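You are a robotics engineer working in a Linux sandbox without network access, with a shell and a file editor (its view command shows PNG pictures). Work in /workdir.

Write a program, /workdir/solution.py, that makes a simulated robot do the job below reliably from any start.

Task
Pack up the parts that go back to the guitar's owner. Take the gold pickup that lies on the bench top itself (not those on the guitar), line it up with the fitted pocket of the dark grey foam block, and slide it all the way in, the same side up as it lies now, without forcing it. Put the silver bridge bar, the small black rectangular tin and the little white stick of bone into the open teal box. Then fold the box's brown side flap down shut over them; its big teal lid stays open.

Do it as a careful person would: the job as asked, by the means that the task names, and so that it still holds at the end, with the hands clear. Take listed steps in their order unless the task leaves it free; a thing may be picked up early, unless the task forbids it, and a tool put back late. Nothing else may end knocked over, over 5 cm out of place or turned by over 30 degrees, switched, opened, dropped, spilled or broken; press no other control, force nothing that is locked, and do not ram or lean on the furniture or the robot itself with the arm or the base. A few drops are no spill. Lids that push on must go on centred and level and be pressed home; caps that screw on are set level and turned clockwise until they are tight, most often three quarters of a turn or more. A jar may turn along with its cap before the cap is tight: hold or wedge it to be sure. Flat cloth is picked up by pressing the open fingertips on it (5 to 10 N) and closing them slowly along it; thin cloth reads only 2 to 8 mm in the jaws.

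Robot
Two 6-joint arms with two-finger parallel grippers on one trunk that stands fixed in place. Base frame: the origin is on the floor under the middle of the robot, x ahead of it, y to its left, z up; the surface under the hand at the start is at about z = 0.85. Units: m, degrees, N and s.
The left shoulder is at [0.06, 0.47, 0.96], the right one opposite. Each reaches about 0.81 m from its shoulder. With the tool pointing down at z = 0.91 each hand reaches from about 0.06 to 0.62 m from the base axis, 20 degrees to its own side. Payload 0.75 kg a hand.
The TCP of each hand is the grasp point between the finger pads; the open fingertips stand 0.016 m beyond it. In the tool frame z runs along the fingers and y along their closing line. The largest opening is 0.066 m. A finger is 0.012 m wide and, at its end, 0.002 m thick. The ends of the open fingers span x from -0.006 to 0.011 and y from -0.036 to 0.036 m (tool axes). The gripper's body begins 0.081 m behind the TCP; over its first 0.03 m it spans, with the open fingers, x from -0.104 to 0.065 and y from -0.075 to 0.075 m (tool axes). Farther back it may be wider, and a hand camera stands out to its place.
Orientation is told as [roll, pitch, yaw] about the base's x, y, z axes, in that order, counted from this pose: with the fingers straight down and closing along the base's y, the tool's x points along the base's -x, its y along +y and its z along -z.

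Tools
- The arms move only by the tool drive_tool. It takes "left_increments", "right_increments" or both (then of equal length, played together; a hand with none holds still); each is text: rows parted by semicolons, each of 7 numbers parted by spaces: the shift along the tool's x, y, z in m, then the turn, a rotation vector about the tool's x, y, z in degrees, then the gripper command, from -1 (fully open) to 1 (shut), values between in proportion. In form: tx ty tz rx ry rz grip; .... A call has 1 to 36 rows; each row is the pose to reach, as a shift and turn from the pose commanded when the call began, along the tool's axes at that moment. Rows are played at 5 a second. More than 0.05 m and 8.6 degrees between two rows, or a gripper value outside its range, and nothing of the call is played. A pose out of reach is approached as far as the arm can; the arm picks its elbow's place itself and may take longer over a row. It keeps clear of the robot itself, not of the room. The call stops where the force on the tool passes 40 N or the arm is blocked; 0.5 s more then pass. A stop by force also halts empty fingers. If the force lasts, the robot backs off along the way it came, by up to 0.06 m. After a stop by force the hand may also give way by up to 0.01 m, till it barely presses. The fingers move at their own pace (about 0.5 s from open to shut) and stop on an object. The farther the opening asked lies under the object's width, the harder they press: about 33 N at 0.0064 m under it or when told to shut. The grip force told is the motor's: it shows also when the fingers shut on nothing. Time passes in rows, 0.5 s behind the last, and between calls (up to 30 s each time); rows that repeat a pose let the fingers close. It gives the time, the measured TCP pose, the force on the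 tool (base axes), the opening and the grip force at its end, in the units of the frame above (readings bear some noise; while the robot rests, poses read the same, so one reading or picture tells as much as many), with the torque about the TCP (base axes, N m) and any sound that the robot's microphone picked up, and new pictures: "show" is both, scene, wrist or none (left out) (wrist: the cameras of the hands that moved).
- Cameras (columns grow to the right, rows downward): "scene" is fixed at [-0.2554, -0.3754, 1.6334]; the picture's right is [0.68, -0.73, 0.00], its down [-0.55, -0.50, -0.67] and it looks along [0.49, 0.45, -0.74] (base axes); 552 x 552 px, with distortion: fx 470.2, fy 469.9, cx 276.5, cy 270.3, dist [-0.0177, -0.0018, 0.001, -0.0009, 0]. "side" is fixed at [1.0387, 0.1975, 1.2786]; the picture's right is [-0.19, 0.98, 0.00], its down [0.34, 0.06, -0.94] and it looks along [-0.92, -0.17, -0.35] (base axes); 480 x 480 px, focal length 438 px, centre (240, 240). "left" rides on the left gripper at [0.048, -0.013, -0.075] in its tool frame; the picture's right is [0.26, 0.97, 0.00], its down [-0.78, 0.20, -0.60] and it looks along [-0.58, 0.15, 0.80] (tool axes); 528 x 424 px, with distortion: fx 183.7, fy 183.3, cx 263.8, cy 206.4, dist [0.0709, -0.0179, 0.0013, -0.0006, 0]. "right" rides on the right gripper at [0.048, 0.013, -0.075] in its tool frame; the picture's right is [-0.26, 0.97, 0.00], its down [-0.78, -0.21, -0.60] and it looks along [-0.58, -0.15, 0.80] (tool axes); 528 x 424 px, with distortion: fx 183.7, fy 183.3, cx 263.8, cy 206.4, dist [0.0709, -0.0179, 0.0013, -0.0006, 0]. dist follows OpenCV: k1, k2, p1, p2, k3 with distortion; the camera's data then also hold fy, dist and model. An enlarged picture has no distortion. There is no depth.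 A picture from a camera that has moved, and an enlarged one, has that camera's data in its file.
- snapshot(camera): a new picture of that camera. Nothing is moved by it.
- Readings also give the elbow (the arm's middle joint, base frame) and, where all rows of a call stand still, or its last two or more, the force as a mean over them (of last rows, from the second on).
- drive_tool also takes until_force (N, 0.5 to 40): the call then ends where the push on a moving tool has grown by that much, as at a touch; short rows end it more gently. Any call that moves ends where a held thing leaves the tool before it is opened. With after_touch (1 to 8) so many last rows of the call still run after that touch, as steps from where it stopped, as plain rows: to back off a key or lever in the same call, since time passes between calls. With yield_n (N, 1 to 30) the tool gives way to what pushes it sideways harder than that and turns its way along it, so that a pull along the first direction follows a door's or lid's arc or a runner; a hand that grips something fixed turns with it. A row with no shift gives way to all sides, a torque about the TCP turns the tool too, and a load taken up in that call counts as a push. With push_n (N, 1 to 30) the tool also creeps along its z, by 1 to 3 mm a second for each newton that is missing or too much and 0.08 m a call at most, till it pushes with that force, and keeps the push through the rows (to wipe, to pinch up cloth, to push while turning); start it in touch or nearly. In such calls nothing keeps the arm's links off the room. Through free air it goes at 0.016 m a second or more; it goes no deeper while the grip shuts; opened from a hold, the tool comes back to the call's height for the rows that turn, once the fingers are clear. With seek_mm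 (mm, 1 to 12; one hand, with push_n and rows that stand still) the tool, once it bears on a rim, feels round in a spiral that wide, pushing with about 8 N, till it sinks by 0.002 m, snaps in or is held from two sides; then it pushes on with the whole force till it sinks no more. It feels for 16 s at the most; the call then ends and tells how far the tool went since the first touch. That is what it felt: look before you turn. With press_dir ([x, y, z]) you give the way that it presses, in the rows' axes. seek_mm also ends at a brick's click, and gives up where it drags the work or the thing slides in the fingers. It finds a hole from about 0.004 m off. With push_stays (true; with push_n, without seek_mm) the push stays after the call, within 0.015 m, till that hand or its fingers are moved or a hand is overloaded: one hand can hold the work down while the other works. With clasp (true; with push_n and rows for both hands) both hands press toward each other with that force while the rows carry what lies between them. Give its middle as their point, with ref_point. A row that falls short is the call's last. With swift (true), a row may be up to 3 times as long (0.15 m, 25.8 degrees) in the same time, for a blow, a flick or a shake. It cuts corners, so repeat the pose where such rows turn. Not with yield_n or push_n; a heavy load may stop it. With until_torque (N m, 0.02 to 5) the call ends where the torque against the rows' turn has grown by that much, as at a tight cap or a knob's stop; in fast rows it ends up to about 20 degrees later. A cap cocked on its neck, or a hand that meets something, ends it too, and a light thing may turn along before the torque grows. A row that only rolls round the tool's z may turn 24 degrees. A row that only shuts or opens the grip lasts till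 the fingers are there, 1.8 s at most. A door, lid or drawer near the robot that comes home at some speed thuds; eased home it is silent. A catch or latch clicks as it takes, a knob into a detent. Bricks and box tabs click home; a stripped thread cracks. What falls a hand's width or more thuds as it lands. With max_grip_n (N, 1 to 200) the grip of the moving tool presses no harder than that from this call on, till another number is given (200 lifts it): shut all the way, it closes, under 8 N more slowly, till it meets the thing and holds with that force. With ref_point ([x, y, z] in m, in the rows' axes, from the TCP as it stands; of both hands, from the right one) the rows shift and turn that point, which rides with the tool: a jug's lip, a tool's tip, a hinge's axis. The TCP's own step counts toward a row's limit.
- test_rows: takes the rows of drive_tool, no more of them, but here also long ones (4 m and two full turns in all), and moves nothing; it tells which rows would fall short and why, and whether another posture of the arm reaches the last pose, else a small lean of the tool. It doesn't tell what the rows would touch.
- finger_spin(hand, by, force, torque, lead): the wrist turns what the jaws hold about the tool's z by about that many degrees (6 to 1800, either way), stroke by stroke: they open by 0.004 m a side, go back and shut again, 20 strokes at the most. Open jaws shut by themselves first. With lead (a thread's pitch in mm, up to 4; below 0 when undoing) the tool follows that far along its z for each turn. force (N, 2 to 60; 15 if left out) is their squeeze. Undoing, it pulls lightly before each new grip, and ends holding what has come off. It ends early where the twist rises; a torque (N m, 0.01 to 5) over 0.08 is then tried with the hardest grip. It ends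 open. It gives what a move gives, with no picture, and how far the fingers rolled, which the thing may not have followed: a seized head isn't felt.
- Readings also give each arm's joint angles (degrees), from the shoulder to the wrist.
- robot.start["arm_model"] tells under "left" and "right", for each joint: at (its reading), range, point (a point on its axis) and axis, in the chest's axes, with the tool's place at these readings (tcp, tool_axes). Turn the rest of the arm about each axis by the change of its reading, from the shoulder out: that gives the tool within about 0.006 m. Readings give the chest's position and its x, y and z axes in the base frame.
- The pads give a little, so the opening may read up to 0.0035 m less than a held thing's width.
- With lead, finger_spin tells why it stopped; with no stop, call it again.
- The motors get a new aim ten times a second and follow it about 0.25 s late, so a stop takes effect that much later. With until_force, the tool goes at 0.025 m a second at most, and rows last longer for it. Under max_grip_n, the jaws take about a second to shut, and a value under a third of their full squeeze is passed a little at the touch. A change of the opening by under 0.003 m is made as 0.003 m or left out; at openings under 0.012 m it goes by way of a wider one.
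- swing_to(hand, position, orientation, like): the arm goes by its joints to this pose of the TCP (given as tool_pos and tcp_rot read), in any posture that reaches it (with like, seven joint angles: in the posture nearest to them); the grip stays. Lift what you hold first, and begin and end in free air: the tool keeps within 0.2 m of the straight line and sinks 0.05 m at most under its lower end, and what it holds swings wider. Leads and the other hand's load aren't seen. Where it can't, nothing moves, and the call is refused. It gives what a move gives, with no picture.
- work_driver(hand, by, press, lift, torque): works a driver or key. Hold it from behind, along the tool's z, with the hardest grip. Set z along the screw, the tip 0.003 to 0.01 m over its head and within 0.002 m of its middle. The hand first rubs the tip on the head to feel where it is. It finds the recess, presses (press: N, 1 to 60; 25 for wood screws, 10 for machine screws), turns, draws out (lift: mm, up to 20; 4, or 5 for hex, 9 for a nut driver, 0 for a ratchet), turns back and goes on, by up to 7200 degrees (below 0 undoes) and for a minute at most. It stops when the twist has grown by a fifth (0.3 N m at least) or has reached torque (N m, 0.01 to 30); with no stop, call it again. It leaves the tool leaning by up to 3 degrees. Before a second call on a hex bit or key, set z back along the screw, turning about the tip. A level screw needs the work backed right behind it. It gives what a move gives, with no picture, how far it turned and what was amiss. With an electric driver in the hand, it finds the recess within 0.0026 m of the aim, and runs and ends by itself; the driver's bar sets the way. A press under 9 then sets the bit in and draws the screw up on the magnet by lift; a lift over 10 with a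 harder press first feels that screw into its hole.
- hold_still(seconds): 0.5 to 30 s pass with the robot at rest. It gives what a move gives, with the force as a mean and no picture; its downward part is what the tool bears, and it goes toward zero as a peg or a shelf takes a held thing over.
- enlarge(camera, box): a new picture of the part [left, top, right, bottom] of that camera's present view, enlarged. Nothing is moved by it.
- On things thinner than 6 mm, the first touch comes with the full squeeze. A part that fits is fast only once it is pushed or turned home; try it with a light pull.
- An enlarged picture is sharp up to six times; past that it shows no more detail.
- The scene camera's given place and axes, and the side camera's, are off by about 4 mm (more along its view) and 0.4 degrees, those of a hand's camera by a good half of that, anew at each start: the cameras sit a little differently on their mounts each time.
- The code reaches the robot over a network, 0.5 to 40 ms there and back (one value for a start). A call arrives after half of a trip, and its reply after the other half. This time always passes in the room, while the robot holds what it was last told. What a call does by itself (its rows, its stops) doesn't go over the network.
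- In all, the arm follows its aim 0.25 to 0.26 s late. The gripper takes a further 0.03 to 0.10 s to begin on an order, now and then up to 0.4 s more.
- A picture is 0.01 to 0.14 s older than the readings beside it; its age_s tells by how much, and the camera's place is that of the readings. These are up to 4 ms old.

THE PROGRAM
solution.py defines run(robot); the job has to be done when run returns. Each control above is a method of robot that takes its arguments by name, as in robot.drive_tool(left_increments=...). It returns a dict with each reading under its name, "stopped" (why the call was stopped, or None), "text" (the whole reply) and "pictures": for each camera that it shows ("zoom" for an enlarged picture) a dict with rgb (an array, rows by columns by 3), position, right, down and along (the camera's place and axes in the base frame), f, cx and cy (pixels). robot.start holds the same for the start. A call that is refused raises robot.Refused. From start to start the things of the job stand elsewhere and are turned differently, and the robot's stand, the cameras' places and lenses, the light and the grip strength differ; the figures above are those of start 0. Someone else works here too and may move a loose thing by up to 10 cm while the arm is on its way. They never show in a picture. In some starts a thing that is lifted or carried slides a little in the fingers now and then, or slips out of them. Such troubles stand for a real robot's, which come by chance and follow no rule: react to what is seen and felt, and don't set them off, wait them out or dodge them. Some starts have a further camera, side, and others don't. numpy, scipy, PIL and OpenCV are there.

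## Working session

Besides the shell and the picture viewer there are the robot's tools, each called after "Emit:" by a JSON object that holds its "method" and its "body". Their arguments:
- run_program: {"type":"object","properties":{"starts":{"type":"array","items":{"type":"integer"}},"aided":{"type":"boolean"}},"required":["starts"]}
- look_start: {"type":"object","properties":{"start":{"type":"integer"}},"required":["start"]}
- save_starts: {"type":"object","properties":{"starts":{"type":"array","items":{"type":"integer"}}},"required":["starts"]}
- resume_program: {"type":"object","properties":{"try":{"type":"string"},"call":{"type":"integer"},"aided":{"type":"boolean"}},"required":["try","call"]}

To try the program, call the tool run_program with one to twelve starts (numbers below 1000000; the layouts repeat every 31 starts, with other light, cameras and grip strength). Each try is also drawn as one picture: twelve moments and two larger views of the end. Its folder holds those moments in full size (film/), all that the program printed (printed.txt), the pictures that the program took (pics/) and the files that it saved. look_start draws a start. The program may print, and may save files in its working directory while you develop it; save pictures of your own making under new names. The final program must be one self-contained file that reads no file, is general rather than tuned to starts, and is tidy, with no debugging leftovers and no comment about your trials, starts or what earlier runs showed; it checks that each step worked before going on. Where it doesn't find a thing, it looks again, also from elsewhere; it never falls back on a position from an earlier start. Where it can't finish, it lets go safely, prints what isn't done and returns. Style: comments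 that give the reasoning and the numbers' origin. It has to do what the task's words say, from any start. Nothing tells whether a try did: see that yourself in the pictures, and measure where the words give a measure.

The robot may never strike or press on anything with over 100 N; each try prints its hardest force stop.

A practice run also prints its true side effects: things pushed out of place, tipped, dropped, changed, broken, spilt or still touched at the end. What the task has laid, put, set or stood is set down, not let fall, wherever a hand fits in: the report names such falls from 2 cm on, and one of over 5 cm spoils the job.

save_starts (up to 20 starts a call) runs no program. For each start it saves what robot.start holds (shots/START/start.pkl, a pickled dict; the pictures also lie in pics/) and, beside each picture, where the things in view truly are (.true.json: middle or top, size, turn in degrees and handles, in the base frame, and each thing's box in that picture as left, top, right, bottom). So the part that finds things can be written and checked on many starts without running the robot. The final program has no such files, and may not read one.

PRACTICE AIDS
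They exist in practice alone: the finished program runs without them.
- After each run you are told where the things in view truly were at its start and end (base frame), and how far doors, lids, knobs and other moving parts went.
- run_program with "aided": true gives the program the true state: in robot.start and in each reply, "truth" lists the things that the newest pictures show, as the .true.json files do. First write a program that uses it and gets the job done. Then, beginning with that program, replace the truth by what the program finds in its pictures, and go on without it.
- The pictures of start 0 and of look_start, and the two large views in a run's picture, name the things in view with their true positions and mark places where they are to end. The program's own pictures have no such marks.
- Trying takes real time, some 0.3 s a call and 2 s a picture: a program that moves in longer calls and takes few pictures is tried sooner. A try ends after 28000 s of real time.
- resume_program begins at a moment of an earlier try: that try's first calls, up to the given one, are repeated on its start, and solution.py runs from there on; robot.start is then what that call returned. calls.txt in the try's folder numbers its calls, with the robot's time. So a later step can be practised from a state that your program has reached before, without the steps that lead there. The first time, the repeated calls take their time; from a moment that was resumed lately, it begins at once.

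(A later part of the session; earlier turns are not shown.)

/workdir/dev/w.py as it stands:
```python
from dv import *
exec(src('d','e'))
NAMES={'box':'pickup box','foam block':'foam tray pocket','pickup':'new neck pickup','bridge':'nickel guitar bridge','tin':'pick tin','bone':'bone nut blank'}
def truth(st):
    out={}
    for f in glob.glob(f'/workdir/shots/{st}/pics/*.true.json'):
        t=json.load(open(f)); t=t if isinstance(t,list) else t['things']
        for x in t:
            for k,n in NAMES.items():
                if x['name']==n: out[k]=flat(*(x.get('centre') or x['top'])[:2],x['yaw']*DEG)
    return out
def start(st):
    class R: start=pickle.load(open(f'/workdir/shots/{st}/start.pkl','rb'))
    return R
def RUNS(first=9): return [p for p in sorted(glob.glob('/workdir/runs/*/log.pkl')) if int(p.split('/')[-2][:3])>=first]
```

```bash
cd /workdir && cat src/e_hand.py src/f_plan.py
```

```text
# ----------------------------------------------------------------------------
# The hand: its bulk, its camera, and getting about without touching anything
# ----------------------------------------------------------------------------

# Sections of a finger in the tool frame, mm: z, x from, x to, thickness.
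FINGER = np.array([(-78, -30, 27, 24), (-56, -30, 27, 24), (-19, -15, 18, 19), (16, -6, 11, 3)])


def finger_balls(opening):
    """Both fingers as balls: rows of x, y, z and radius."""
    z, share, side = grid([14.5, 12, 9, 5, 0, -6, -13, -21, -31, -43, -56, -70], np.linspace(0, 1, 4), (1, -1))
    low, high, thick = (np.interp(z, FINGER[:, 0], column) for column in FINGER.T[1:])
    return np.c_[low + thick / 2 + share * (high - low - thick), side * (opening / MM + thick) / 2,
                 z, thick / 2] * MM


def packed_balls(*spans):
    """Balls of 13 mm that fill a block, given by its ranges in mm."""
    centres = grid(*(np.linspace(a + 10, b - 10, round((b - a - 20) / 15) + 1) for a, b in spans))
    return np.c_[np.transpose(centres), np.full(len(centres[0]), 13)] * MM


BODY = np.vstack([packed_balls((-46, 30), (-76, 76), (-112, -78)),  # the fingers' rail
                  packed_balls((-106, -30), (-28, 28), (-150, -79)),  # the bracket opposite the camera
                  packed_balls((25, 66), (-28, 28), (-100, -62)),  # the camera
                  [(0, 0, z, 0.045) for z in (-0.13, -0.16, -0.19, -0.22)]])  # the wrist
FOREARM = np.array([(0, 0, z, 0.04) for z in np.arange(0.1, 0.3, 0.03)])
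CLUTTER_X, CLUTTER_TOP = 0.49, TABLE + 0.06  # the guitar and the tools that lie behind the work


def fingertip_shape():
    """The ends of the open fingers as the hand camera sees them."""
    faces, blanks = [], []
    for side in (1, -1):
        tip = np.array([(-1.25, 0, 16), (9.1, 0, 16), (9.1, 2, 16)])
        waist = np.array([(-13.3, 3.2, -19), (17.5, 3.5, -19), (15.05, 19, -19)])
        tip, waist, root = ((ring + (0, 33, 0)) * (1, side, 1) for ring in (tip, waist, 1.3 * waist - 0.3 * tip))
        faces += walls(tip, waist, DARK)[1:]
        blanks += walls(waist, root, DARK)[1:]
    return Shape(faces, blanks, spacing=1.5)


def crowding(gap):
    """Cost of a clearance: nothing from 12 mm on, and ruled out at none."""
    return np.inf if gap <= 0 else max(0, 1 - gap / (12 * MM)) ** 2


class Hand(Arm):
    def __init__(self, robot, side, things):
        super().__init__(robot, side)
        self.things = things
        self.camera = Camera(robot, side)
        self.mount = inverse(self.read) @ self.camera.plain.pose
        self.calibrated = False
        # The thing in the fingers, its pose in the tool frame, and the tool's pose as it was taken.
        self.load, self.hold, self.origin = None, None, None

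    def masked(self, view, hide_load=True):
        """Mark the fingers, their feet and the load as in the way."""
        view.free[:] = 1
        for side in (1, -1):
            rings = [[(x, side * (self.width / 2 / MM + y), z + 1) for x in (low, high) for y in (-1, thick)]
                     for z, low, high, thick in FINGER[1:]]
            foot = [(x, side * y, -52) for x in (-60, 20) for y in (self.width / 2 / MM, 80)]
            for part in (rings[0] + rings[1], rings[1] + rings[2], foot):
                view.hide(carry(self.pose, np.array(part) * MM))
        if self.load and hide_load:
            view.hide(carry(self.pose @ self.hold, self.load.shape.points * 1.05))
        return view

    def look(self, points, hide_load=True):
        self.camera.plain.pose = self.pose @ self.mount
        return self.masked(self.camera.zoom(points), hide_load)

    def hide_arm(self, view):
        """Mark the arm as in the way of a fixed camera: its bright trim can pass for the bone."""
        forearm, tool = self.frames(self.q)
        joints = np.array([self.shoulder - (0, 0, 0.12), self.shoulder, forearm[:3, 3],
                           (tool @ shift(z=-self.links[2]))[:3, 3], (tool @ shift(z=-0.06))[:3, 3]])
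        for ends in zip(joints, joints[1:]):
            view.hide(np.vstack([end + 0.035 * CORNERS for end in ends]))

    def faces(self, thing):
        """Whether most of the thing is in the camera's picture, and near."""
        view = self.masked_plain()
        return (view.shows(view.pixels(thing.outline())).mean() > 0.6
                and np.linalg.norm((thing.pose - view.pose)[:3, 3]) < 0.35 and self.sees(self.q, thing.marks(), [thing]))

    def masked_plain(self):
        self.camera.plain.pose = self.pose @ self.mount
        return self.masked(self.camera.plain)

    def sight_fingers(self):
        """Fit the open fingers, which tell how the camera really sits on the hand."""
        shape = fingertip_shape()
        self.camera.plain.pose = self.mount
        return Sighting(self.camera.zoom(shape.points * (1.3, 1.2, 1.3)), shape, np.eye(4),
                        np.repeat([2.5 * MM, 1e-5], 3), 8 * MM)

    def gap(self, centres, radii, ignore=(), wary=True):
        """Least distance from balls to the known things, less the doubt about their places."""
        solids = [(thing.pose @ frame, half, 2 if thing.seen_by is self else 10 if self.calibrated else 25)
                  for thing in self.things if thing.pose is not None and thing not in ignore
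                  for frame, half in thing.solids]
        if not solids:
            return np.inf
        frames, halves, doubts = (np.array(part) for part in zip(*solids))
        frames = inverse(frames)
        local = frames[:, :3, :3] @ centres.reshape(-1, 3).T + frames[:, :3, 3:]
        outside = np.maximum(np.abs(local) - halves[..., None], 0)
        distance = np.sqrt((outside * outside).sum(1)) - wary * doubts[:, None] * MM
        return (distance.min(0).reshape(centres.shape[:-1]) - radii).min()

    def clearance(self, q, opening=None, ignore=()):
        """Least room around fingers, load, hand and forearm over a stack of joint angles."""
        forearm, tool = self.frames(q)
        front = finger_balls(self.width if opening is None else opening)
        if self.load:
            points = carry(self.hold, self.load.shape.points[::4])
            front = np.vstack([front, np.c_[points, np.full(len(points), MM)]])
        body = np.concatenate([carry(tool, BODY[:, :3]), carry(forearm, FOREARM[:, :3])], 1)
        radii = np.r_[BODY[:, 3], FOREARM[:, 3]]
        ground = np.where(body[..., 0] + radii > CLUTTER_X, CLUTTER_TOP, TABLE + 0.01)
        return min((body[..., 2] - radii - ground).min(), self.gap(body, radii),
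                   self.gap(carry(tool, front[:, :3]), front[:, 3], ignore))

    def sees(self, q, points, ignore=()):
        """Whether nothing stands between the camera and the points."""
        eye = (self.pose_at(q) @ self.mount)[:3, 3]
        return self.gap(np.linspace(points + 0.05 * (eye - points), eye, 60), 0, ignore, wary=False) > 2 * MM

    def choose(self, paths, costs, extra_cost, purpose):
        """The cheapest of many tool paths that the arm can follow: its index and joint angles.

        Costs count in radians of lean. extra_cost(index, joint angles) is dear to
        work out, so it is asked only of paths that can still win.
        """
        q = self.joints_for(paths)
        spare = self.spare(q).min(-1)
        costs = costs + 0.3 * np.clip(1 - spare / (15 * DEG), 0, 1) + 0.02 * np.abs(q[:, 0, 5] - self.q[5])
        best, least = None, np.inf
        for index in np.argsort(costs):
            if costs[index] >= least:
                break
            if spare[index] > 0:
                total = costs[index] + extra_cost(index, q[index])
                if total < least:
                    best, least = index, total
        if best is None:
            raise Trouble(f"the {self.side} hand has no room to {purpose}")
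        return best, q[best]

    def heading(self, point):
        """A turn about z that makes x point from the shoulder toward the point."""
        return turn("z", np.arctan2(*(point - self.shoulder)[1::-1]))

    def vantage(self, points, distance, outward=0, sideways=0, spin=0, ignore=()):
        """Joint angles that aim the fingers at the points, as near as may be to the view asked for."""
        point = points.mean(0)
        leans = np.arange(-40, 51, 10)
        far, out, side, spun = grid((1, 1.3, 1.7), leans, leans[:-1], np.arange(-150, 151, 30))
        poses = (shift(*point) @ self.heading(point) @ turn("y", -out * DEG) @ turn("x", side * DEG)
                 @ turn("z", spun * DEG) @ DOWN @ shift(z=-far * distance))
        costs = 0.7 * (far - 1) + (np.hypot(out - outward, side - sideways) + 0.15 * np.abs(spun - spin)) * DEG

        def extra_cost(_, q):
            return crowding(self.clearance(q) - 8 * MM) if self.sees(q[0], points, ignore) else np.inf

        return self.choose(poses[:, None], costs, extra_cost, "look")[1][0]

    def exits(self, q, height):
        """Postures at that height above and around q, leaning out as far as reach needs."""
        pose = self.pose_at(q)
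        heading = self.heading(pose[:3, 3])
        leaned = heading @ turn("y", -np.arange(0, 50, 8) * DEG) @ heading.T @ shift(*-pose[:3, 3]) @ pose
        back = self.joints_for(pose @ shift(z=max(height - pose[2, 3], 0) / pose[2, 2]))
        if self.spare(back) > 2 * DEG:
            yield 0, back
        for aside, way in [(0, 0), *zip(*grid((0.05, 0.11, 0.18), np.arange(8) * 45 * DEG))]:
            x, y = pose[:2, 3] + aside * np.array([np.cos(way), np.sin(way)])
            postures = self.joints_for(shift(x, y, max(height, pose[2, 3])) @ leaned)
            yield from ((aside, posture) for posture in postures[self.spare(postures) > 2 * DEG][:1])

    def route(self, goal):
        """The lowest way to goal that keeps 15 mm from things, or as much as its ends do."""
        ends = np.array([self.q, goal])
        room = min(15 * MM, self.clearance(ends) - 2 * MM)
        x, _, z = (self.pose_at(ends) @ TIP)[:, :3, 3].T
        low = z.min()
        # A load stays over the bare bench, where it can be taken up again should it slip.
        bare = self.things[0].zone[0] + (0.04, 0)
        near, far = (min(bare[0], x.min() - 0.01), max(bare[1], x.max() + 0.01)) if self.load else (-1, 1)

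        def clear(a, b):
            steps = self.subdivide([a, b], 0.015)
            x, _, z = (self.pose_at(steps) @ TIP)[:, :3, 3].T
            return z.min() > low - 8 * MM and near < x.min() and x.max() < far and self.clearance(steps) >= room

        if clear(*ends):
            return [goal]
        for height in np.arange(low + 0.035, TABLE + 0.34, 0.025):
            outs, ins = ([way for way in self.exits(end, height) if clear(end, way[1])] for end in ends)
            for (_, a), (_, b) in sorted(((a, b) for a in outs for b in ins), key=lambda p: p[0][0] + p[1][0]):
                if clear(a, b):
                    return [a, b, goal]
        raise Trouble(f"the {self.side} hand finds no free way")

    def travel(self, goal):
        self.follow(self.route(goal))

    def draw_back(self, distance):
        """Leave along the fingers or straight up, whichever is freer; stop short under an overhang."""
        ways, choices = np.linspace(0.3, 1, 5) * distance, []
        for q in self.joints_for(np.array([self.pose @ shift(z=-ways), shift(z=ways) @ self.pose])):
            for k, way in enumerate(ways):
                room = min(8 * MM, self.clearance(q[k:k + 1]), self.clearance(q[:k + 1], ignore=self.things))
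                choices.append((room + 0.05 * way + min(self.spare(q[k]), 0), q[k]))
        self.follow([max(choices, key=lambda choice: choice[0])[1]], 0.012)

    def go_straight(self, poses, stride=0.01, free=True):
        """Follow tool poses that lie close together."""
        q = self.joints_for(np.array(poses))
        if self.spare(q).min() < -2 * DEG:
            raise Trouble(f"the {self.side} hand cannot reach")
        self.follow(q, stride, free)


# ----------------------------------------------------------------------------
# Choosing how to take, seat, set down and fold. Each plan weighs many tool
# paths and gives back the one that leans least and has room and reach.
# ----------------------------------------------------------------------------

FINGER_ROOM = 12 * MM  # the fingers open this much wider than the thing
RELEASE = 7 * MM  # and this much to let go of it
LIFT = 38 * MM  # a first lift, which keeps a part below the overhang of lid and flap
# Where each part is to lie in the box (x, y, yaw; x toward the wall farthest from the arm).
# Apart, they leave room for the fingers.
SLOTS = {"bridge": (0.05, 0, np.pi / 2), "tin": (-0.008, -0.032, 0), "bone": (-0.008, 0.016, 0)}
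HOVER = np.array([75, 50, 25, 12, 0]) * MM  # heights of an approach, along the tool


def plan_grasp(hand, thing, onward=None):
    """Returns the tool pose in the thing's frame and the width between the fingers.

    onward(hold) adds the cost of what is to be done with the thing, held that way.
    """
    length, width = thing.size[:2]
    if thing.name == "pickup":
        # The fingers cannot enter the pocket, so they leave its lowest 6 mm free.
        along, spin, pitch, roll = grid([0], (0, 180), np.arange(-30, 31, 10), [0])
        height = 6 * MM
    else:
        along, spin, pitch, roll = grid(np.arange(-3, 4) * length / 8, (0, 180, 90, 270),
                                        np.arange(-48, 49, 12), np.arange(-30, 31, 10))
        height = 1.5 * MM
    endwise = spin % 180 == 90
    widths = np.where(endwise, length, width)
    pitch, roll = pitch * DEG, roll * DEG
    height = height + 6 * MM * np.abs(np.sin(pitch)) + (widths / 2 + 2 * MM) * np.abs(np.sin(roll))
    grasps = (shift(along, 0, height) @ turn("z", spin * DEG) @ turn("y", pitch) @ turn("x", roll)
              @ DOWN @ inverse(TIP))
    costs = np.abs(pitch) + 3 * np.abs(roll) + 2.5 * np.abs(along) / length + 0.7 * endwise
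    costs[(widths + FINGER_ROOM > WIDE_OPEN) | (endwise & (along != 0)) | (height > 0.75 * thing.size[2])] = np.inf

    def extra_cost(index, q):
        cost = crowding(hand.clearance(q, widths[index] + FINGER_ROOM, ignore=[thing]))
        return cost + onward(inverse(grasps[index])) if onward and cost < np.inf else cost

    best, _ = hand.choose(thing.pose @ grasps[:, None] @ shift(z=-HOVER), costs, extra_cost,
                          f"take the {thing.name}")
    return grasps[best], widths[best]


def seating_poses(corner):
    """The pickup's way into the pocket, in the foam's frame; corner is a pair of signs.

    It has only 0.8 mm of play a side, less than the arm can aim. So it is tipped
    until one corner hangs lowest, that corner is dipped in 3 mm short of the
    pocket's corner and slid home, and then the pickup is levelled while it leans
    on those two walls, which square it up.
    """
    # Inward from the pocket's corner and above the rim (mm), share of the tilt.
    inward, above, tilt = np.array([(3, 22, 1), (3, 6, 1), (3, -3, 1), (-0.5, -3, 1), (-1.2, -3, 0.5),
                                    (-2, -3.5, 0), (-1.2, -7, 0)]).T
    sx, sy = corner
    return (shift(sx * (POCKET[0] / 2 - inward) * MM, sy * (POCKET[1] / 2 - inward) * MM, (FOAM_TOP + above) * MM)
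            @ turn("y", sx * tilt * 5.5 * DEG) @ turn("x", -sy * tilt * 10 * DEG)
            @ shift(-sx * PICKUP_BODY[0] / 2 * MM, -sy * PICKUP_BODY[1] / 2 * MM))


def plan_seating(hand, foam, hold):
    """Returns the pickup's poses in the foam's frame, and what they cost."""
    ways = np.array([seating_poses(corner) @ turn("z", spin)
                     for corner in zip(*grid((1, -1), (1, -1))) for spin in (0, np.pi)])
    paths = foam.pose @ ways @ inverse(hold)

    def extra_cost(_, q):
        return crowding(hand.clearance(q, PICKUP_BODY[1] * MM + FINGER_ROOM, ignore=[foam]))

    best, q = hand.choose(paths, 0.3 * np.arccos(-paths[:, 0, 2, 2]), extra_cost, "seat the pickup")
    return ways[best], extra_cost(best, q)


def plan_placing(hand, box):
    """Tool poses in the box's frame that lower the load to the floor, as near its slot as may be.

    The fingers widen upward, so near a wall the hand has to lean away from it.
    """
    far = np.round(yaw_of(inverse(box.pose) @ hand.heading(box.pose[:3, 3])) / (90 * DEG)) * 90 * DEG
    slot = turn("z", far) @ flat(*SLOTS[hand.load.name])
    places, leans = np.arange(-44, 45, 8) * MM, np.arange(-24, 25, 8) * DEG
    x, y, yaw, lean_x, lean_y = grid(places, places, np.arange(0, 360, 30) * DEG, leans, leans)
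    parts = shift(x, y) @ turn("x", lean_x) @ turn("y", lean_y) @ turn("z", yaw)
    corners = carry(parts, np.transpose(grid((-0.5, 0.5), (-0.5, 0.5), [0])) * hand.load.size)
    tools = parts @ inverse(hand.hold)
    tips = carry(tools, finger_balls(hand.width + RELEASE)[:8, :3])
    drop = -np.minimum(corners[..., 2].min(1), tips[..., 2].min(1) - MM)  # of its middle, once let go
    costs = (20 * np.hypot(x - slot[0, 3], y - slot[1, 3]) + 10 * hand.load.size[0] * np.abs(np.sin(yaw - yaw_of(slot)))
             + 25 * drop + 0.3 * np.hypot(lean_x, lean_y))
    # The load stays 5 mm from the walls, and the fingers cross the rim well inside it.
    fits = ((np.abs(corners[..., :2]).max((1, 2)) < 57 * MM) & (drop < 12 * MM)
            & (np.abs((tools @ shift(z=-0.04))[:, :2, 3]).max(1) < 36 * MM))
    paths = shift(z=np.array([72, 50, 32, 16, BOX_FLOOR]) * MM + drop[fits, None]) @ tools[fits, None]
    packed = [thing for thing in hand.things if thing.small]

    def extra_cost(_, q):  # at worst a fingertip may brush a part that lies in the box already
        if hand.clearance(q, hand.width + RELEASE, ignore=packed) <= 0:
            return np.inf
        return min(crowding(hand.clearance(q, hand.width + RELEASE)), 2)

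    best, _ = hand.choose(box.pose @ paths, costs[fits], extra_cost, f"set the {hand.load.name} down")
    return paths[best]


def fingertip_arc(start):
    """The shut fingertips' way from behind the flap to its closed place: x, z from the hinge.

    Up to upright the flap's edge rides on the side of the fingers, which rise a
    little faster than it does, so that they lift it and do not shove the light
    box. From there the tips press on its back, 48 mm from the hinge, and they aim
    8 mm past shut, which presses the flap home with about 8 N.
    """
    angle = np.linspace(start, 0, 13)
    raised = np.clip((angle - 90 * DEG) / (36 * DEG), 0, 1)
    radius = np.interp(angle, [80 * DEG, 90 * DEG], [48, 61.7])
    drop = np.interp(angle, [80 * DEG, 90 * DEG], [0, 12]) + 6 * raised
    arc = np.c_[radius * np.cos(angle) - 9 * np.sin(angle), radius * np.sin(angle) - drop]
    behind = arc[0] + (-10 * np.sin(start), 8 * max(np.cos(start), 0))
    return np.vstack([behind + (0, 35), behind + (0, 12), behind, arc, arc[-1] - (0, 8)])


def plan_folding(hands, box, start):
    """Which hand is to fold the flap down from the angle start, and its tool poses in the box's frame."""
    y, spin, out, side = grid((-20, -35, 0), np.arange(0, 360, 30) * DEG, np.arange(0, 41, 10) * DEG,
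                              np.arange(-20, 21, 10) * DEG)
    x, z = (fingertip_arc(start) + FLAP_HINGE[[0, 2], 3]).T
    solids, seen_by, plans = box.solids, box.seen_by, []
    for hand, change in zip(hands, (0, 0.3)):  # changing hands has to be worth it
        heading = turn("z", -yaw_of(box.pose)) @ hand.heading(box.pose[:3, 3])
        turns = heading @ turn("y", -out) @ turn("x", side) @ heading.T @ turn("z", spin) @ DOWN
        paths = shift(x * MM, y[:, None] * MM, z * MM) @ turns[:, None] @ inverse(TIP)
        # The fingers' backs slope, and so does a hand that leans over the flap: both would bear down on it.
        costs = (np.hypot(out, side) + 0.4 * np.abs(np.sin(spin)) + 3 * np.maximum(-turns[:, 0, 2], 0)
                 + 0.004 * np.abs(y + 20))
        box.solids, box.seen_by = solids[:-1], hand  # the flap itself is to be touched
        try:
            best, q = hand.choose(box.pose @ paths, costs, lambda _, q: crowding(hand.clearance(q, 0)), "fold")
            plans.append((change + costs[best] + crowding(hand.clearance(q, 0)), hand, paths[best]))
        except Trouble:
            continue
        finally:
            box.solids, box.seen_by = solids, seen_by
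    if not plans:
        raise Trouble("neither hand has room to fold the flap")
    return min(plans, key=lambda plan: plan[0])[1:]
```

```bash
cd /workdir && cat src/g_eyes.py; cat dev/hook.py; cat dev/s2.sh; cat dev/mkres.py
```

```text
# ----------------------------------------------------------------------------
# Finding the things
# ----------------------------------------------------------------------------

LIKELY, ENOUGH, SURE = 0.45, 0.55, 0.75  # shares of a thing's edges that are found


def reddish(colours):
    return colours[..., 0] > 1.3 * colours[..., 1] + 5


def bench_edge(view):
    """The x at which the bench top begins: just beyond its reddish wooden lip."""
    x = np.arange(0.12, 0.4, 2 * MM)
    pixels = view.pixels(np.transpose(grid(x, np.arange(-0.5, 0.5, 0.01), [TABLE])))
    share = (reddish(look_up(view.image, pixels)) & view.shows(pixels)).reshape(len(x), -1).mean(1)
    return x[share >= 0.6 * share.max()].max() if share.max() > 0.15 else x[0]


def level(pose, z=TABLE):
    return flat(*pose[:2, 3], yaw_of(pose), z)


def apart(thing, a, b):
    """How far the thing's corners lie from each other at the two poses."""
    corners = np.transpose(grid((-0.5, 0.5), (-0.5, 0.5), [0])) * thing.size
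    return np.linalg.norm(carry(a, corners) - carry(b, corners), axis=1).max()


def over(thing, points, border=0.0):
    """Which of the points lie within the thing's outline, seen from above."""
    return (np.abs(carry(inverse(thing.pose), points)[:, :2]) < thing.size[:2] / 2 + border).all(1)


def doubts(hand, thing):
    """How far a thing may be off its guess, off the bench and out of level, by who looks."""
    height, tilt = (5, 0.6) if hand is None else (1.5, 0.6) if hand.calibrated else (12, 4)
    if thing.handled and not thing.small:  # a dropped pickup may lean on the foam
        height, tilt = 6, 10
    return np.array([10 * MM, 10 * MM, height * MM, tilt * DEG, tilt * DEG, 8 * DEG])


def around(point, radius):
    return point[:2, None] + (-radius, radius)


def cells_for(thing, things, zone):
    """Where in the zone the thing could lie: on the bench, in the box or on the foam."""
    x_range = np.clip(zone[0], *thing.zone[0] + (0, 0.04))
    cells = np.transpose(grid(np.arange(*x_range, thing.grain), np.arange(*zone[1], thing.grain), [TABLE]))
    under, height = (things[0], BOX_FLOOR) if thing.small else (things[1], FOAM_TOP)
    if thing.handled and under.pose is not None:
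        cells[over(under, cells), 2] += height * MM
    return cells


def mask_decoys(view, thing, things, hand):
    """Hide what has rims like a bar or a stick: the other things, the bench's lip and the studded mat."""
    for other in things if thing.small else things[:1]:
        confirmed = hand and other.seen_by is hand
        if other.pose is not None and other is not thing and (confirmed or things.index(other) < things.index(thing)):
            for frame, half in other.solids:
                view.hide(carry(other.pose @ frame, CORNERS * (half + (2.5 if confirmed else 8) * MM)))
    if thing.small:
        grey, behind = view.image.mean(-1), thing.zone[0, 1]
        mat = (view.bench_x() > behind) & (grey < 0.5 * np.percentile(grey, 90))
        stud = 3 * MM * view.focal / (view.pose[2, 3] - TABLE)  # in pixels
        for decoy, border in ((reddish(view.image), 2), (mat, int(stud) + 2)):
            view.free[cv2.dilate(decoy.astype(np.uint8), np.ones((2 * border + 1,) * 2)) > 0] = 0
    return view


def search(view, thing, cells, hand):
    """The best fit of the thing on any of the cells, or None if none of them is in view."""
    def fit_from(shape, pose):
        return Sighting(view, shape, pose, doubts(hand, thing), 1.5 * thing.grain)

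    fits = [(fit_from(shape, pose), score) for shape in thing.shapes()
            for pose, score in likely_poses(view, shape, cells, thing.yaws, thing.grain, 5)]
    if not fits:
        return None
    best = max(fits, key=lambda fit: fit[0].support + fit[1])[0]
    # A poor fit may have caught a wrong edge: start it again from close by.
    steps = np.array([(0, 1), (0, -1), (1, 0), (-1, 0)]) * thing.grain if best.support < SURE else []
    return max([best, *(fit_from(shape, best.guess @ shift(*step)) for step in steps for shape in thing.shapes())],
               key=lambda fit: fit.support)


def resting_pose(pose, thing, box):
    """Things lie level on the bench or the box's floor; only the pickup may get onto the foam."""
    if thing.small:
        return level(pose, TABLE + BOX_FLOOR * MM * (box.pose is not None and over(box, pose[None, :3, 3])[0]))
    return pose if thing.handled and pose[2, 3] > TABLE + 5 * MM else level(pose)


def spot(hand, thing, radius=0.03):
    """Look for the thing within radius of where it was, without moving. Returns the sighting."""
    view = mask_decoys(hand.look(thing.outline(radius / 2)), thing, hand.things, hand)
    doubt, least = doubts(hand, thing), 0.2
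    if thing.seen_by is hand and not thing.small:  # a few edges tell that it has stayed put
        doubt, least = doubt * (0.4, 0.4, 1, 1, 1, 0.3), 0.07
    fit = Sighting(view, thing.shape, thing.pose, doubt, 1.5 * thing.grain, least)
    if fit.support < SURE:
        other = search(view, thing, cells_for(thing, hand.things, around(thing.pose[:, 3], radius)), hand)
        fit = other if other and other.support > fit.support + 0.05 else fit
    if fit.support < ENOUGH:
        return None
    thing.shape, thing.pose = fit.shape, resting_pose(fit.pose, thing, hand.things[0])
    thing.seen_by = hand if hand.calibrated else None
    return fit


def as_look(hand, thing, fit):
    """A sighting as the calibration takes it.

    Blur and glare shift edges by up to a millimetre, which spoils distance and
    tilt the more, the narrower the thing is. Its bearing stays good.
    """
    eye, share = (inverse(fit.pose) @ fit.view.pose)[:3, 3], MM / thing.size[1]
    covariance = fit.covariance + np.diag(np.repeat([0.5 * MM, 0.2 * DEG], 3) ** 2 + (0, 0, 0, share ** 2, share ** 2, 0))
    covariance[:3, :3] += np.outer(eye, eye) * share ** 2
    return hand.motors, inverse(hand.pose) @ fit.pose, covariance


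def sweep(thing, things, zone, look, hand=None):
    """A likely pose of the thing in a stretch of the bench, or None. look(points) takes the picture."""
    frame = np.transpose(grid(*zone, (TABLE, TABLE + np.ptp(thing.shape.points[:, 2]))))
    fit = search(mask_decoys(look(frame), thing, things, hand), thing, cells_for(thing, things, zone), hand)
    return resting_pose(fit.pose, thing, things[0]) if fit and fit.support > LIKELY else None


def sight_load(hand):
    """See how the pickup sits in the fingers: they fix its yaw and roll, but it may slide and pitch."""
    held, shape = hand.pose @ hand.hold, hand.load.shape
    view = hand.look(carry(held, shape.points * 1.3), hide_load=False)
    doubt = [4 * MM, MM, 3 * MM, 2 * DEG, 6 * DEG, 2 * DEG]
    fit = Sighting(view, shape, held, doubt, 5 * MM)
    if fit.support < 0.65:
        for along, down, pitch in zip(*grid((-7, 0, 7), (0, 5), (-14, 0, 14))):
            other = Sighting(view, shape, held @ shift(along * MM, 0, -down * MM) @ turn("y", pitch * DEG),
                             doubt, 5 * MM)
            fit = other if other.support > fit.support + 0.05 else fit
    if fit.support < LIKELY:
        raise Trouble("the pickup cannot be made out in the fingers")
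    hand.hold = inverse(hand.pose) @ fit.pose
    return fit.pose


def height_in_pocket(pose, foam):
    """How high above the bench the highest corner of the pickup's underside is."""
    return carry(inverse(foam) @ pose, rectangle(*PICKUP_BODY[:2], 0) * MM)[:, 2].max()


def is_seated(hand, pickup, foam):
    """Whether the pickup lies on the pocket's floor; the walls fix all but its height and tilt."""
    seat = foam @ shift(z=POCKET_FLOOR * MM)
    view = hand.look(carry(seat, pickup.shape.points * 1.4))
    fit = Sighting(view, pickup.shape, seat, [0.7 * MM, 0.7 * MM, 6 * MM, 3 * DEG, 3 * DEG, DEG], 6 * MM)
    return fit.support > ENOUGH and height_in_pocket(fit.pose, foam) < (POCKET_FLOOR + 4) * MM


def flap_angle(hand, box):
    """Measure how far the flap stands open, and bring the box's pose and shape up to date."""
    view = hand.look(box.outline(0.01))
    angles = np.array([0, 10, 25, 45, 70, 100, 126]) * DEG
    fit = max((Sighting(view, box_shape(angle), box.pose, doubts(hand, box), 12 * MM) for angle in angles),
              key=lambda fit: fit.support)
    if fit.support < ENOUGH:
        return None
    hinge = fit.pose @ in_metres(FLAP_HINGE)
    only_hinge = np.array([0.5 * MM, 0.5 * MM, 0.5 * MM, 0.2 * DEG, 15 * DEG, 0.2 * DEG])
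    # The box's walls can pass for a half-shut flap, so the angles in between need better
    # evidence. Seen edge-on, a flap cannot be told from the rim at all.
    eye = (inverse(hinge) @ view.pose)[:3, 3]
    facing = np.abs(np.sin(np.arctan2(eye[2], eye[0]) - angles)) > 0.2
    flaps = {angle: Sighting(view, flap_shape(angle), hinge @ turn("y", -angle), only_hinge, 6 * MM, 0.15)
             for angle in angles[facing]}
    flap = flaps[max(flaps, key=lambda angle: flaps[angle].support + 0.15 * (angle in (0, angles[-1])))]
    if flap.support < ENOUGH:
        return None
    angle = -as_step(inverse(hinge) @ flap.pose)[4]
    box.pose, box.seen_by, box.shape, box.solids = level(fit.pose), hand, box_shape(angle), box_solids(angle)
    return angle


# ---- dev hooks
import pickle, traceback, time
np.set_printoptions(suppress=True, linewidth=200, precision=1)
NAMES={'box':'pickup box','foam block':'foam tray pocket','pickup':'new neck pickup','bridge':'nickel guitar bridge','tin':'pick tin','bone':'bone nut blank'}
LOG=[]; TRUTH={}; RAW={}; STATE={'tag':'','t':0}
def note_truth(r):
    for x in r.get('truth') or []:
        if x['name'] in('box flap','box lid','pick tin lid'):
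            if abs(RAW.get(x['name'],x['now'])-x['now'])>1: print('   truth',x['name'],x['now'])
            RAW[x['name']]=x['now']
        if x['name']=='new neck pickup': RAW['pu']=(x['foot_top_z'],x['tilt'])
        for k,n in NAMES.items():
            if x['name']==n:
                T=flat(*(x.get('centre') or x['top'])[:2],x['yaw']*DEG)
                if k in TRUTH and np.linalg.norm((T-TRUTH[k])[:2,3])>.0025: print('   truth moved',k,(T-TRUTH[k])[:2,3]/MM,'yaw',round((yaw_of(T)-yaw_of(TRUTH[k]))/DEG),x.get('foot_top_z'),x.get('tilt'))
                TRUTH[k]=T
class Tap:
    def __init__(s,robot): s.Refused=robot.Refused; s.r=robot; s.start=robot.start; note_truth(robot.start)
    def enlarge(s,**k):
        r=s.r.enlarge(**k); note_truth(r); STATE['pic']=r['pictures']['zoom']; STATE['n']=STATE.get('n',0)+1; return r
    def drive_tool(s,**k):
        r=s.r.drive_tool(**k); STATE['t']=r['time']; STATE['last']=r
        if r['stopped']: print('   STOPPED',r['stopped'])
        return r
    def __getattr__(s,n): return getattr(s.r,n)
_zoom=Camera.zoom
def zoom(self,points):
    v=_zoom(self,points); p=STATE['pic']
    v.rec=dict(tag=STATE['tag'],cam=self.name,jpg=cv2.imencode('.png',p['rgb'])[1],f=p['f'],cx=p['cx'],cy=p['cy'],pose=v.pose.copy(),truth=dict(TRUTH),fits=[],free=None,t=STATE['t']); LOG.append(v); return v
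Camera.zoom=zoom
def dump():
    for v in LOG: v.rec['free']=np.packbits(v.free)
    pickle.dump(MOVES,open('moves.pkl','wb')); LOG[0].rec['edge']=STATE['edge']
    pickle.dump([v.rec for v in LOG],open('log.pkl','wb'))
def err(name,pose):
    if name not in TRUTH: return ''
    d=as_step(inverse(TRUTH[name])@pose); y=d[5]/DEG
    if name not in('box','foam block'): y=(yaw_of(pose)-yaw_of(TRUTH[name]))/DEG; y=(y+90)%180-90
    return f'err {(pose-TRUTH[name])[:3,3]/MM} yaw {y:.1f}'
_spot=spot
def spot(hand,thing,radius=.03):
    STATE['tag']='spot '+thing.name; g=thing.pose; seen=thing.seen_by is hand; f=_spot(hand,thing,radius); r=LOG[-1].rec; r.update(seen=seen,handled=thing.handled,guess=g,radius=radius,motors=hand.motors.copy(),mount=hand.mount.copy(),offset=hand.offset.copy(),width=hand.width,calibrated=hand.calibrated,load=hand.load and hand.load.name)
    if f: r['fits'].append((thing.name,f.pose,f.support))
    print(f'  [{len(LOG)-1}] t{STATE["t"]:.0f} {hand.side[0]} spot {thing.name}',f'{f.support:.2f}{" tipped" if f.shape in thing.tipped else ""} d{(f.pose-g)[:3,3]/MM} {err(thing.name,f.pose)}' if f else 'NONE'); return f
def wrap(cls,name,after):
    f=getattr(cls,name)
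    def g(self,*a,**k):
        STATE['tag']=name; r=f(self,*a,**k); after(self,r,*a,**k); return r
    setattr(cls,name,g)
wrap(Hand,'sight_fingers',lambda s,r:print('  fingers',s.side,r.pose[:3,3]/MM,round(r.support,2)))
wrap(Arm,'calibrate',lambda s,r:print('  calib',r[0]/DEG,'worst %.1f'%r[2]))
_sl=sight_load
def sight_load(hand):
    STATE['tag']='load'; g=hand.pose@hand.hold
    try: p=_sl(hand)
    finally: LOG[-1].rec.update(held=g,tool=hand.pose)
    rel=inverse(hand.things[1].pose)@p; s=[f.support for f in FITS[-20:] if f.pose is p][0]; LOG[-1].rec['fits'].append(('pickup',p,s))
    e=Rotation.from_matrix(rel[:3,:3]).as_euler('xyz',degrees=True); h=inverse(TIP@DOWN)@hand.hold
    print(f'  [{len(LOG)-1}] load {s:.2f} hold',h[:3,3]/MM,Rotation.from_matrix(h[:3,:3]).as_euler('xyz',degrees=True),'in foam',rel[:3,3]/MM,e,RAW.get('pu')); return p
FITS=[]
wrap(Sighting,'__init__',lambda s,r,*a,**k:(FITS.append(s),FITS.__delitem__(slice(0,-40))))
_is=is_seated
def is_seated(hand,pickup,foam):
    STATE['tag']='seated'; r=_is(hand,pickup,foam); f=FITS[-1]; LOG[-1].rec['fits'].append(('pickup',f.pose,f.support)); LOG[-1].rec['foam']=foam
    print(f'  [{len(LOG)-1}] seated {r} {f.support:.2f} h {height_in_pocket(f.pose,foam)/MM:.1f}',RAW.get('pu')); return r
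MOVES=[]
wrap(Arm,'play',lambda s,r,c:MOVES.append(dict(side=s.side,commands=np.array(c),motors=s.motors.copy(),slack=s.slack.copy(),droop=s.lags[:,0].copy(),band=s.lags[:,1].copy(),load=s.load and s.load.name,z=s.pose[2,3],F=STATE['last'][s.side+'_contact_force'],t=STATE['t'])))
wrap(Arm,'touch_down',lambda s,r,q:print('  touch miss',s.miss(q)/MM,'F',STATE['last'][s.side+'_contact_force']))
wrap(Arm,'set_opening',lambda s,r,o:o or print(f'  grip {s.width/MM:.1f}'))
def after_follow(s,r,path,stride=0,free=True):
    if not free and stride!=.005: print('  contact move miss',s.miss(path[-1])/MM,'F',STATE['last'][s.side+'_contact_force'])
wrap(Arm,'follow',after_follow)

_sweep=sweep
def sweep(thing,things,zone,look,hand=None):
    STATE['tag']='sweep '+thing.name; p=_sweep(thing,things,zone,look,hand); r=LOG[-1].rec; r.update(handled=thing.handled,zone=zone,calibrated=hand and hand.calibrated)
    if p is not None: r['fits'].append((thing.name,p,0))
    print(f'  [{len(LOG)-1}] sweep {r["cam"]} {thing.name}',err(thing.name,p) if p is not None else 'NONE'); return p
_fa=flap_angle
def flap_angle(hand,box):
    STATE['tag']='flap'; g=box.pose
    try: a=_fa(hand,box); print(f'  [{len(LOG)-1}] flap',a and round(a/DEG,1),RAW.get('box flap'),'box',err('box',box.pose)); return a
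    finally: LOG[-1].rec.update(guess=g,flap=RAW.get('box flap'))
_persist=Job.persist
def persist(self,step,*a,**k):
    print('==',step.__name__,[x.name for x in a if hasattr(x,'name')],'t',STATE['t'],'cpu %.0f'%time.process_time()); r=_persist(self,step,*a,**k)
    if not r: print('== FAILED')
    return r
Job.persist=persist
def run(robot):
    job=Job(Tap(robot))
    STATE['edge']=job.box.zone[0,0]+.01
    try: print('UNDONE',job.run(),RAW,'t',STATE['t'])
    except Exception: traceback.print_exc(file=__import__('sys').stdout)
    finally: dump(); print((' '*70+'\n')*36)
#!/bin/sh
for d in /workdir/runs/$1_*; do echo "#### $d"; grep -E "Trouble|STOPPED|FAILED|Traceback|Error|NONE|worst ([4-9]|[0-9][0-9])|truth box lid|truth pick|seated False" $d/printed.txt | grep -v "^Trouble: the .* was stopped" | cut -c1-${2:-110} | head -${3:-20}; done
# python3 dev/mkres.py run call 'python body' -> dev/res.py : carries the job's state into a resumed try
from w import *
import pickle,base64,zlib
run,call,body=sys.argv[1],int(sys.argv[2]),sys.argv[3]; st=int(run.split('start')[1])
t=[float(l.split()[1]) for l in open(f'/workdir/runs/{run}/calls.txt') if l.split()[0]==str(call)][0]
S=start(st).start; S={k:v for k,v in S.items() if k!='truth'}; S['pictures']={n:{**p,'rgb':np.zeros_like(p['rgb'])} for n,p in S['pictures'].items()}
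L=pickle.load(open(f'/workdir/runs/{run}/log.pkl','rb')); edge=L[0]['edge']; L=[r for r in L if r['t']<=t+.05]; M=[m for m in pickle.load(open(f'/workdir/runs/{run}/moves.pkl','rb')) if m['t']<=t+.05]
H={s:dict([r for r in L if r['cam']==s and 'offset' in r][-1],m=[m for m in M if m['side']==s][-1]) for s in('left','right')}
H={s:dict(mount=h['mount'],offset=h['offset'],m=h['m']) for s,h in H.items()}
P={f[0]:(f[1],r['cam']) for r in L for f in r['fits']}
blob=base64.b64encode(zlib.compress(pickle.dumps((S,H,P,edge)))).decode()
open('/workdir/dev/res.py','w').write(f'''
import base64,zlib
def run(robot):
    global bench_edge
    S,H,P,edge=pickle.loads(zlib.decompress(base64.b64decode("{blob}")))
    tap=Tap(robot); now=tap.start; tap.start=S; bench_edge=lambda v:edge; job=Job(tap); STATE['edge']=edge; STATE['last']=now
    for h in(job.left,job.right):
        k=H[h.side]; h.mount,h.offset,h.calibrated=k['mount'],k['offset'],True; h.note(now); h.command=k['m']['commands'][-1]; h.lags=np.c_[k['m']['droop'],k['m']['band']]; h.slack=k['m']['slack']; h.opening=h.width
    for t in job.things: t.pose=level(P[t.name][0]); t.seen_by=getattr(job,P[t.name][1],None)
    box,foam,pickup,bridge,tin,bone=job.things; left,right=job.left,job.right; job.hand=right
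    try:
        {body}
        print('END',RAW,'t',STATE['t'])
    except Exception: traceback.print_exc(file=__import__('sys').stdout)
    finally: dump(); print((' '*70+'\\n')*30)
''')
```

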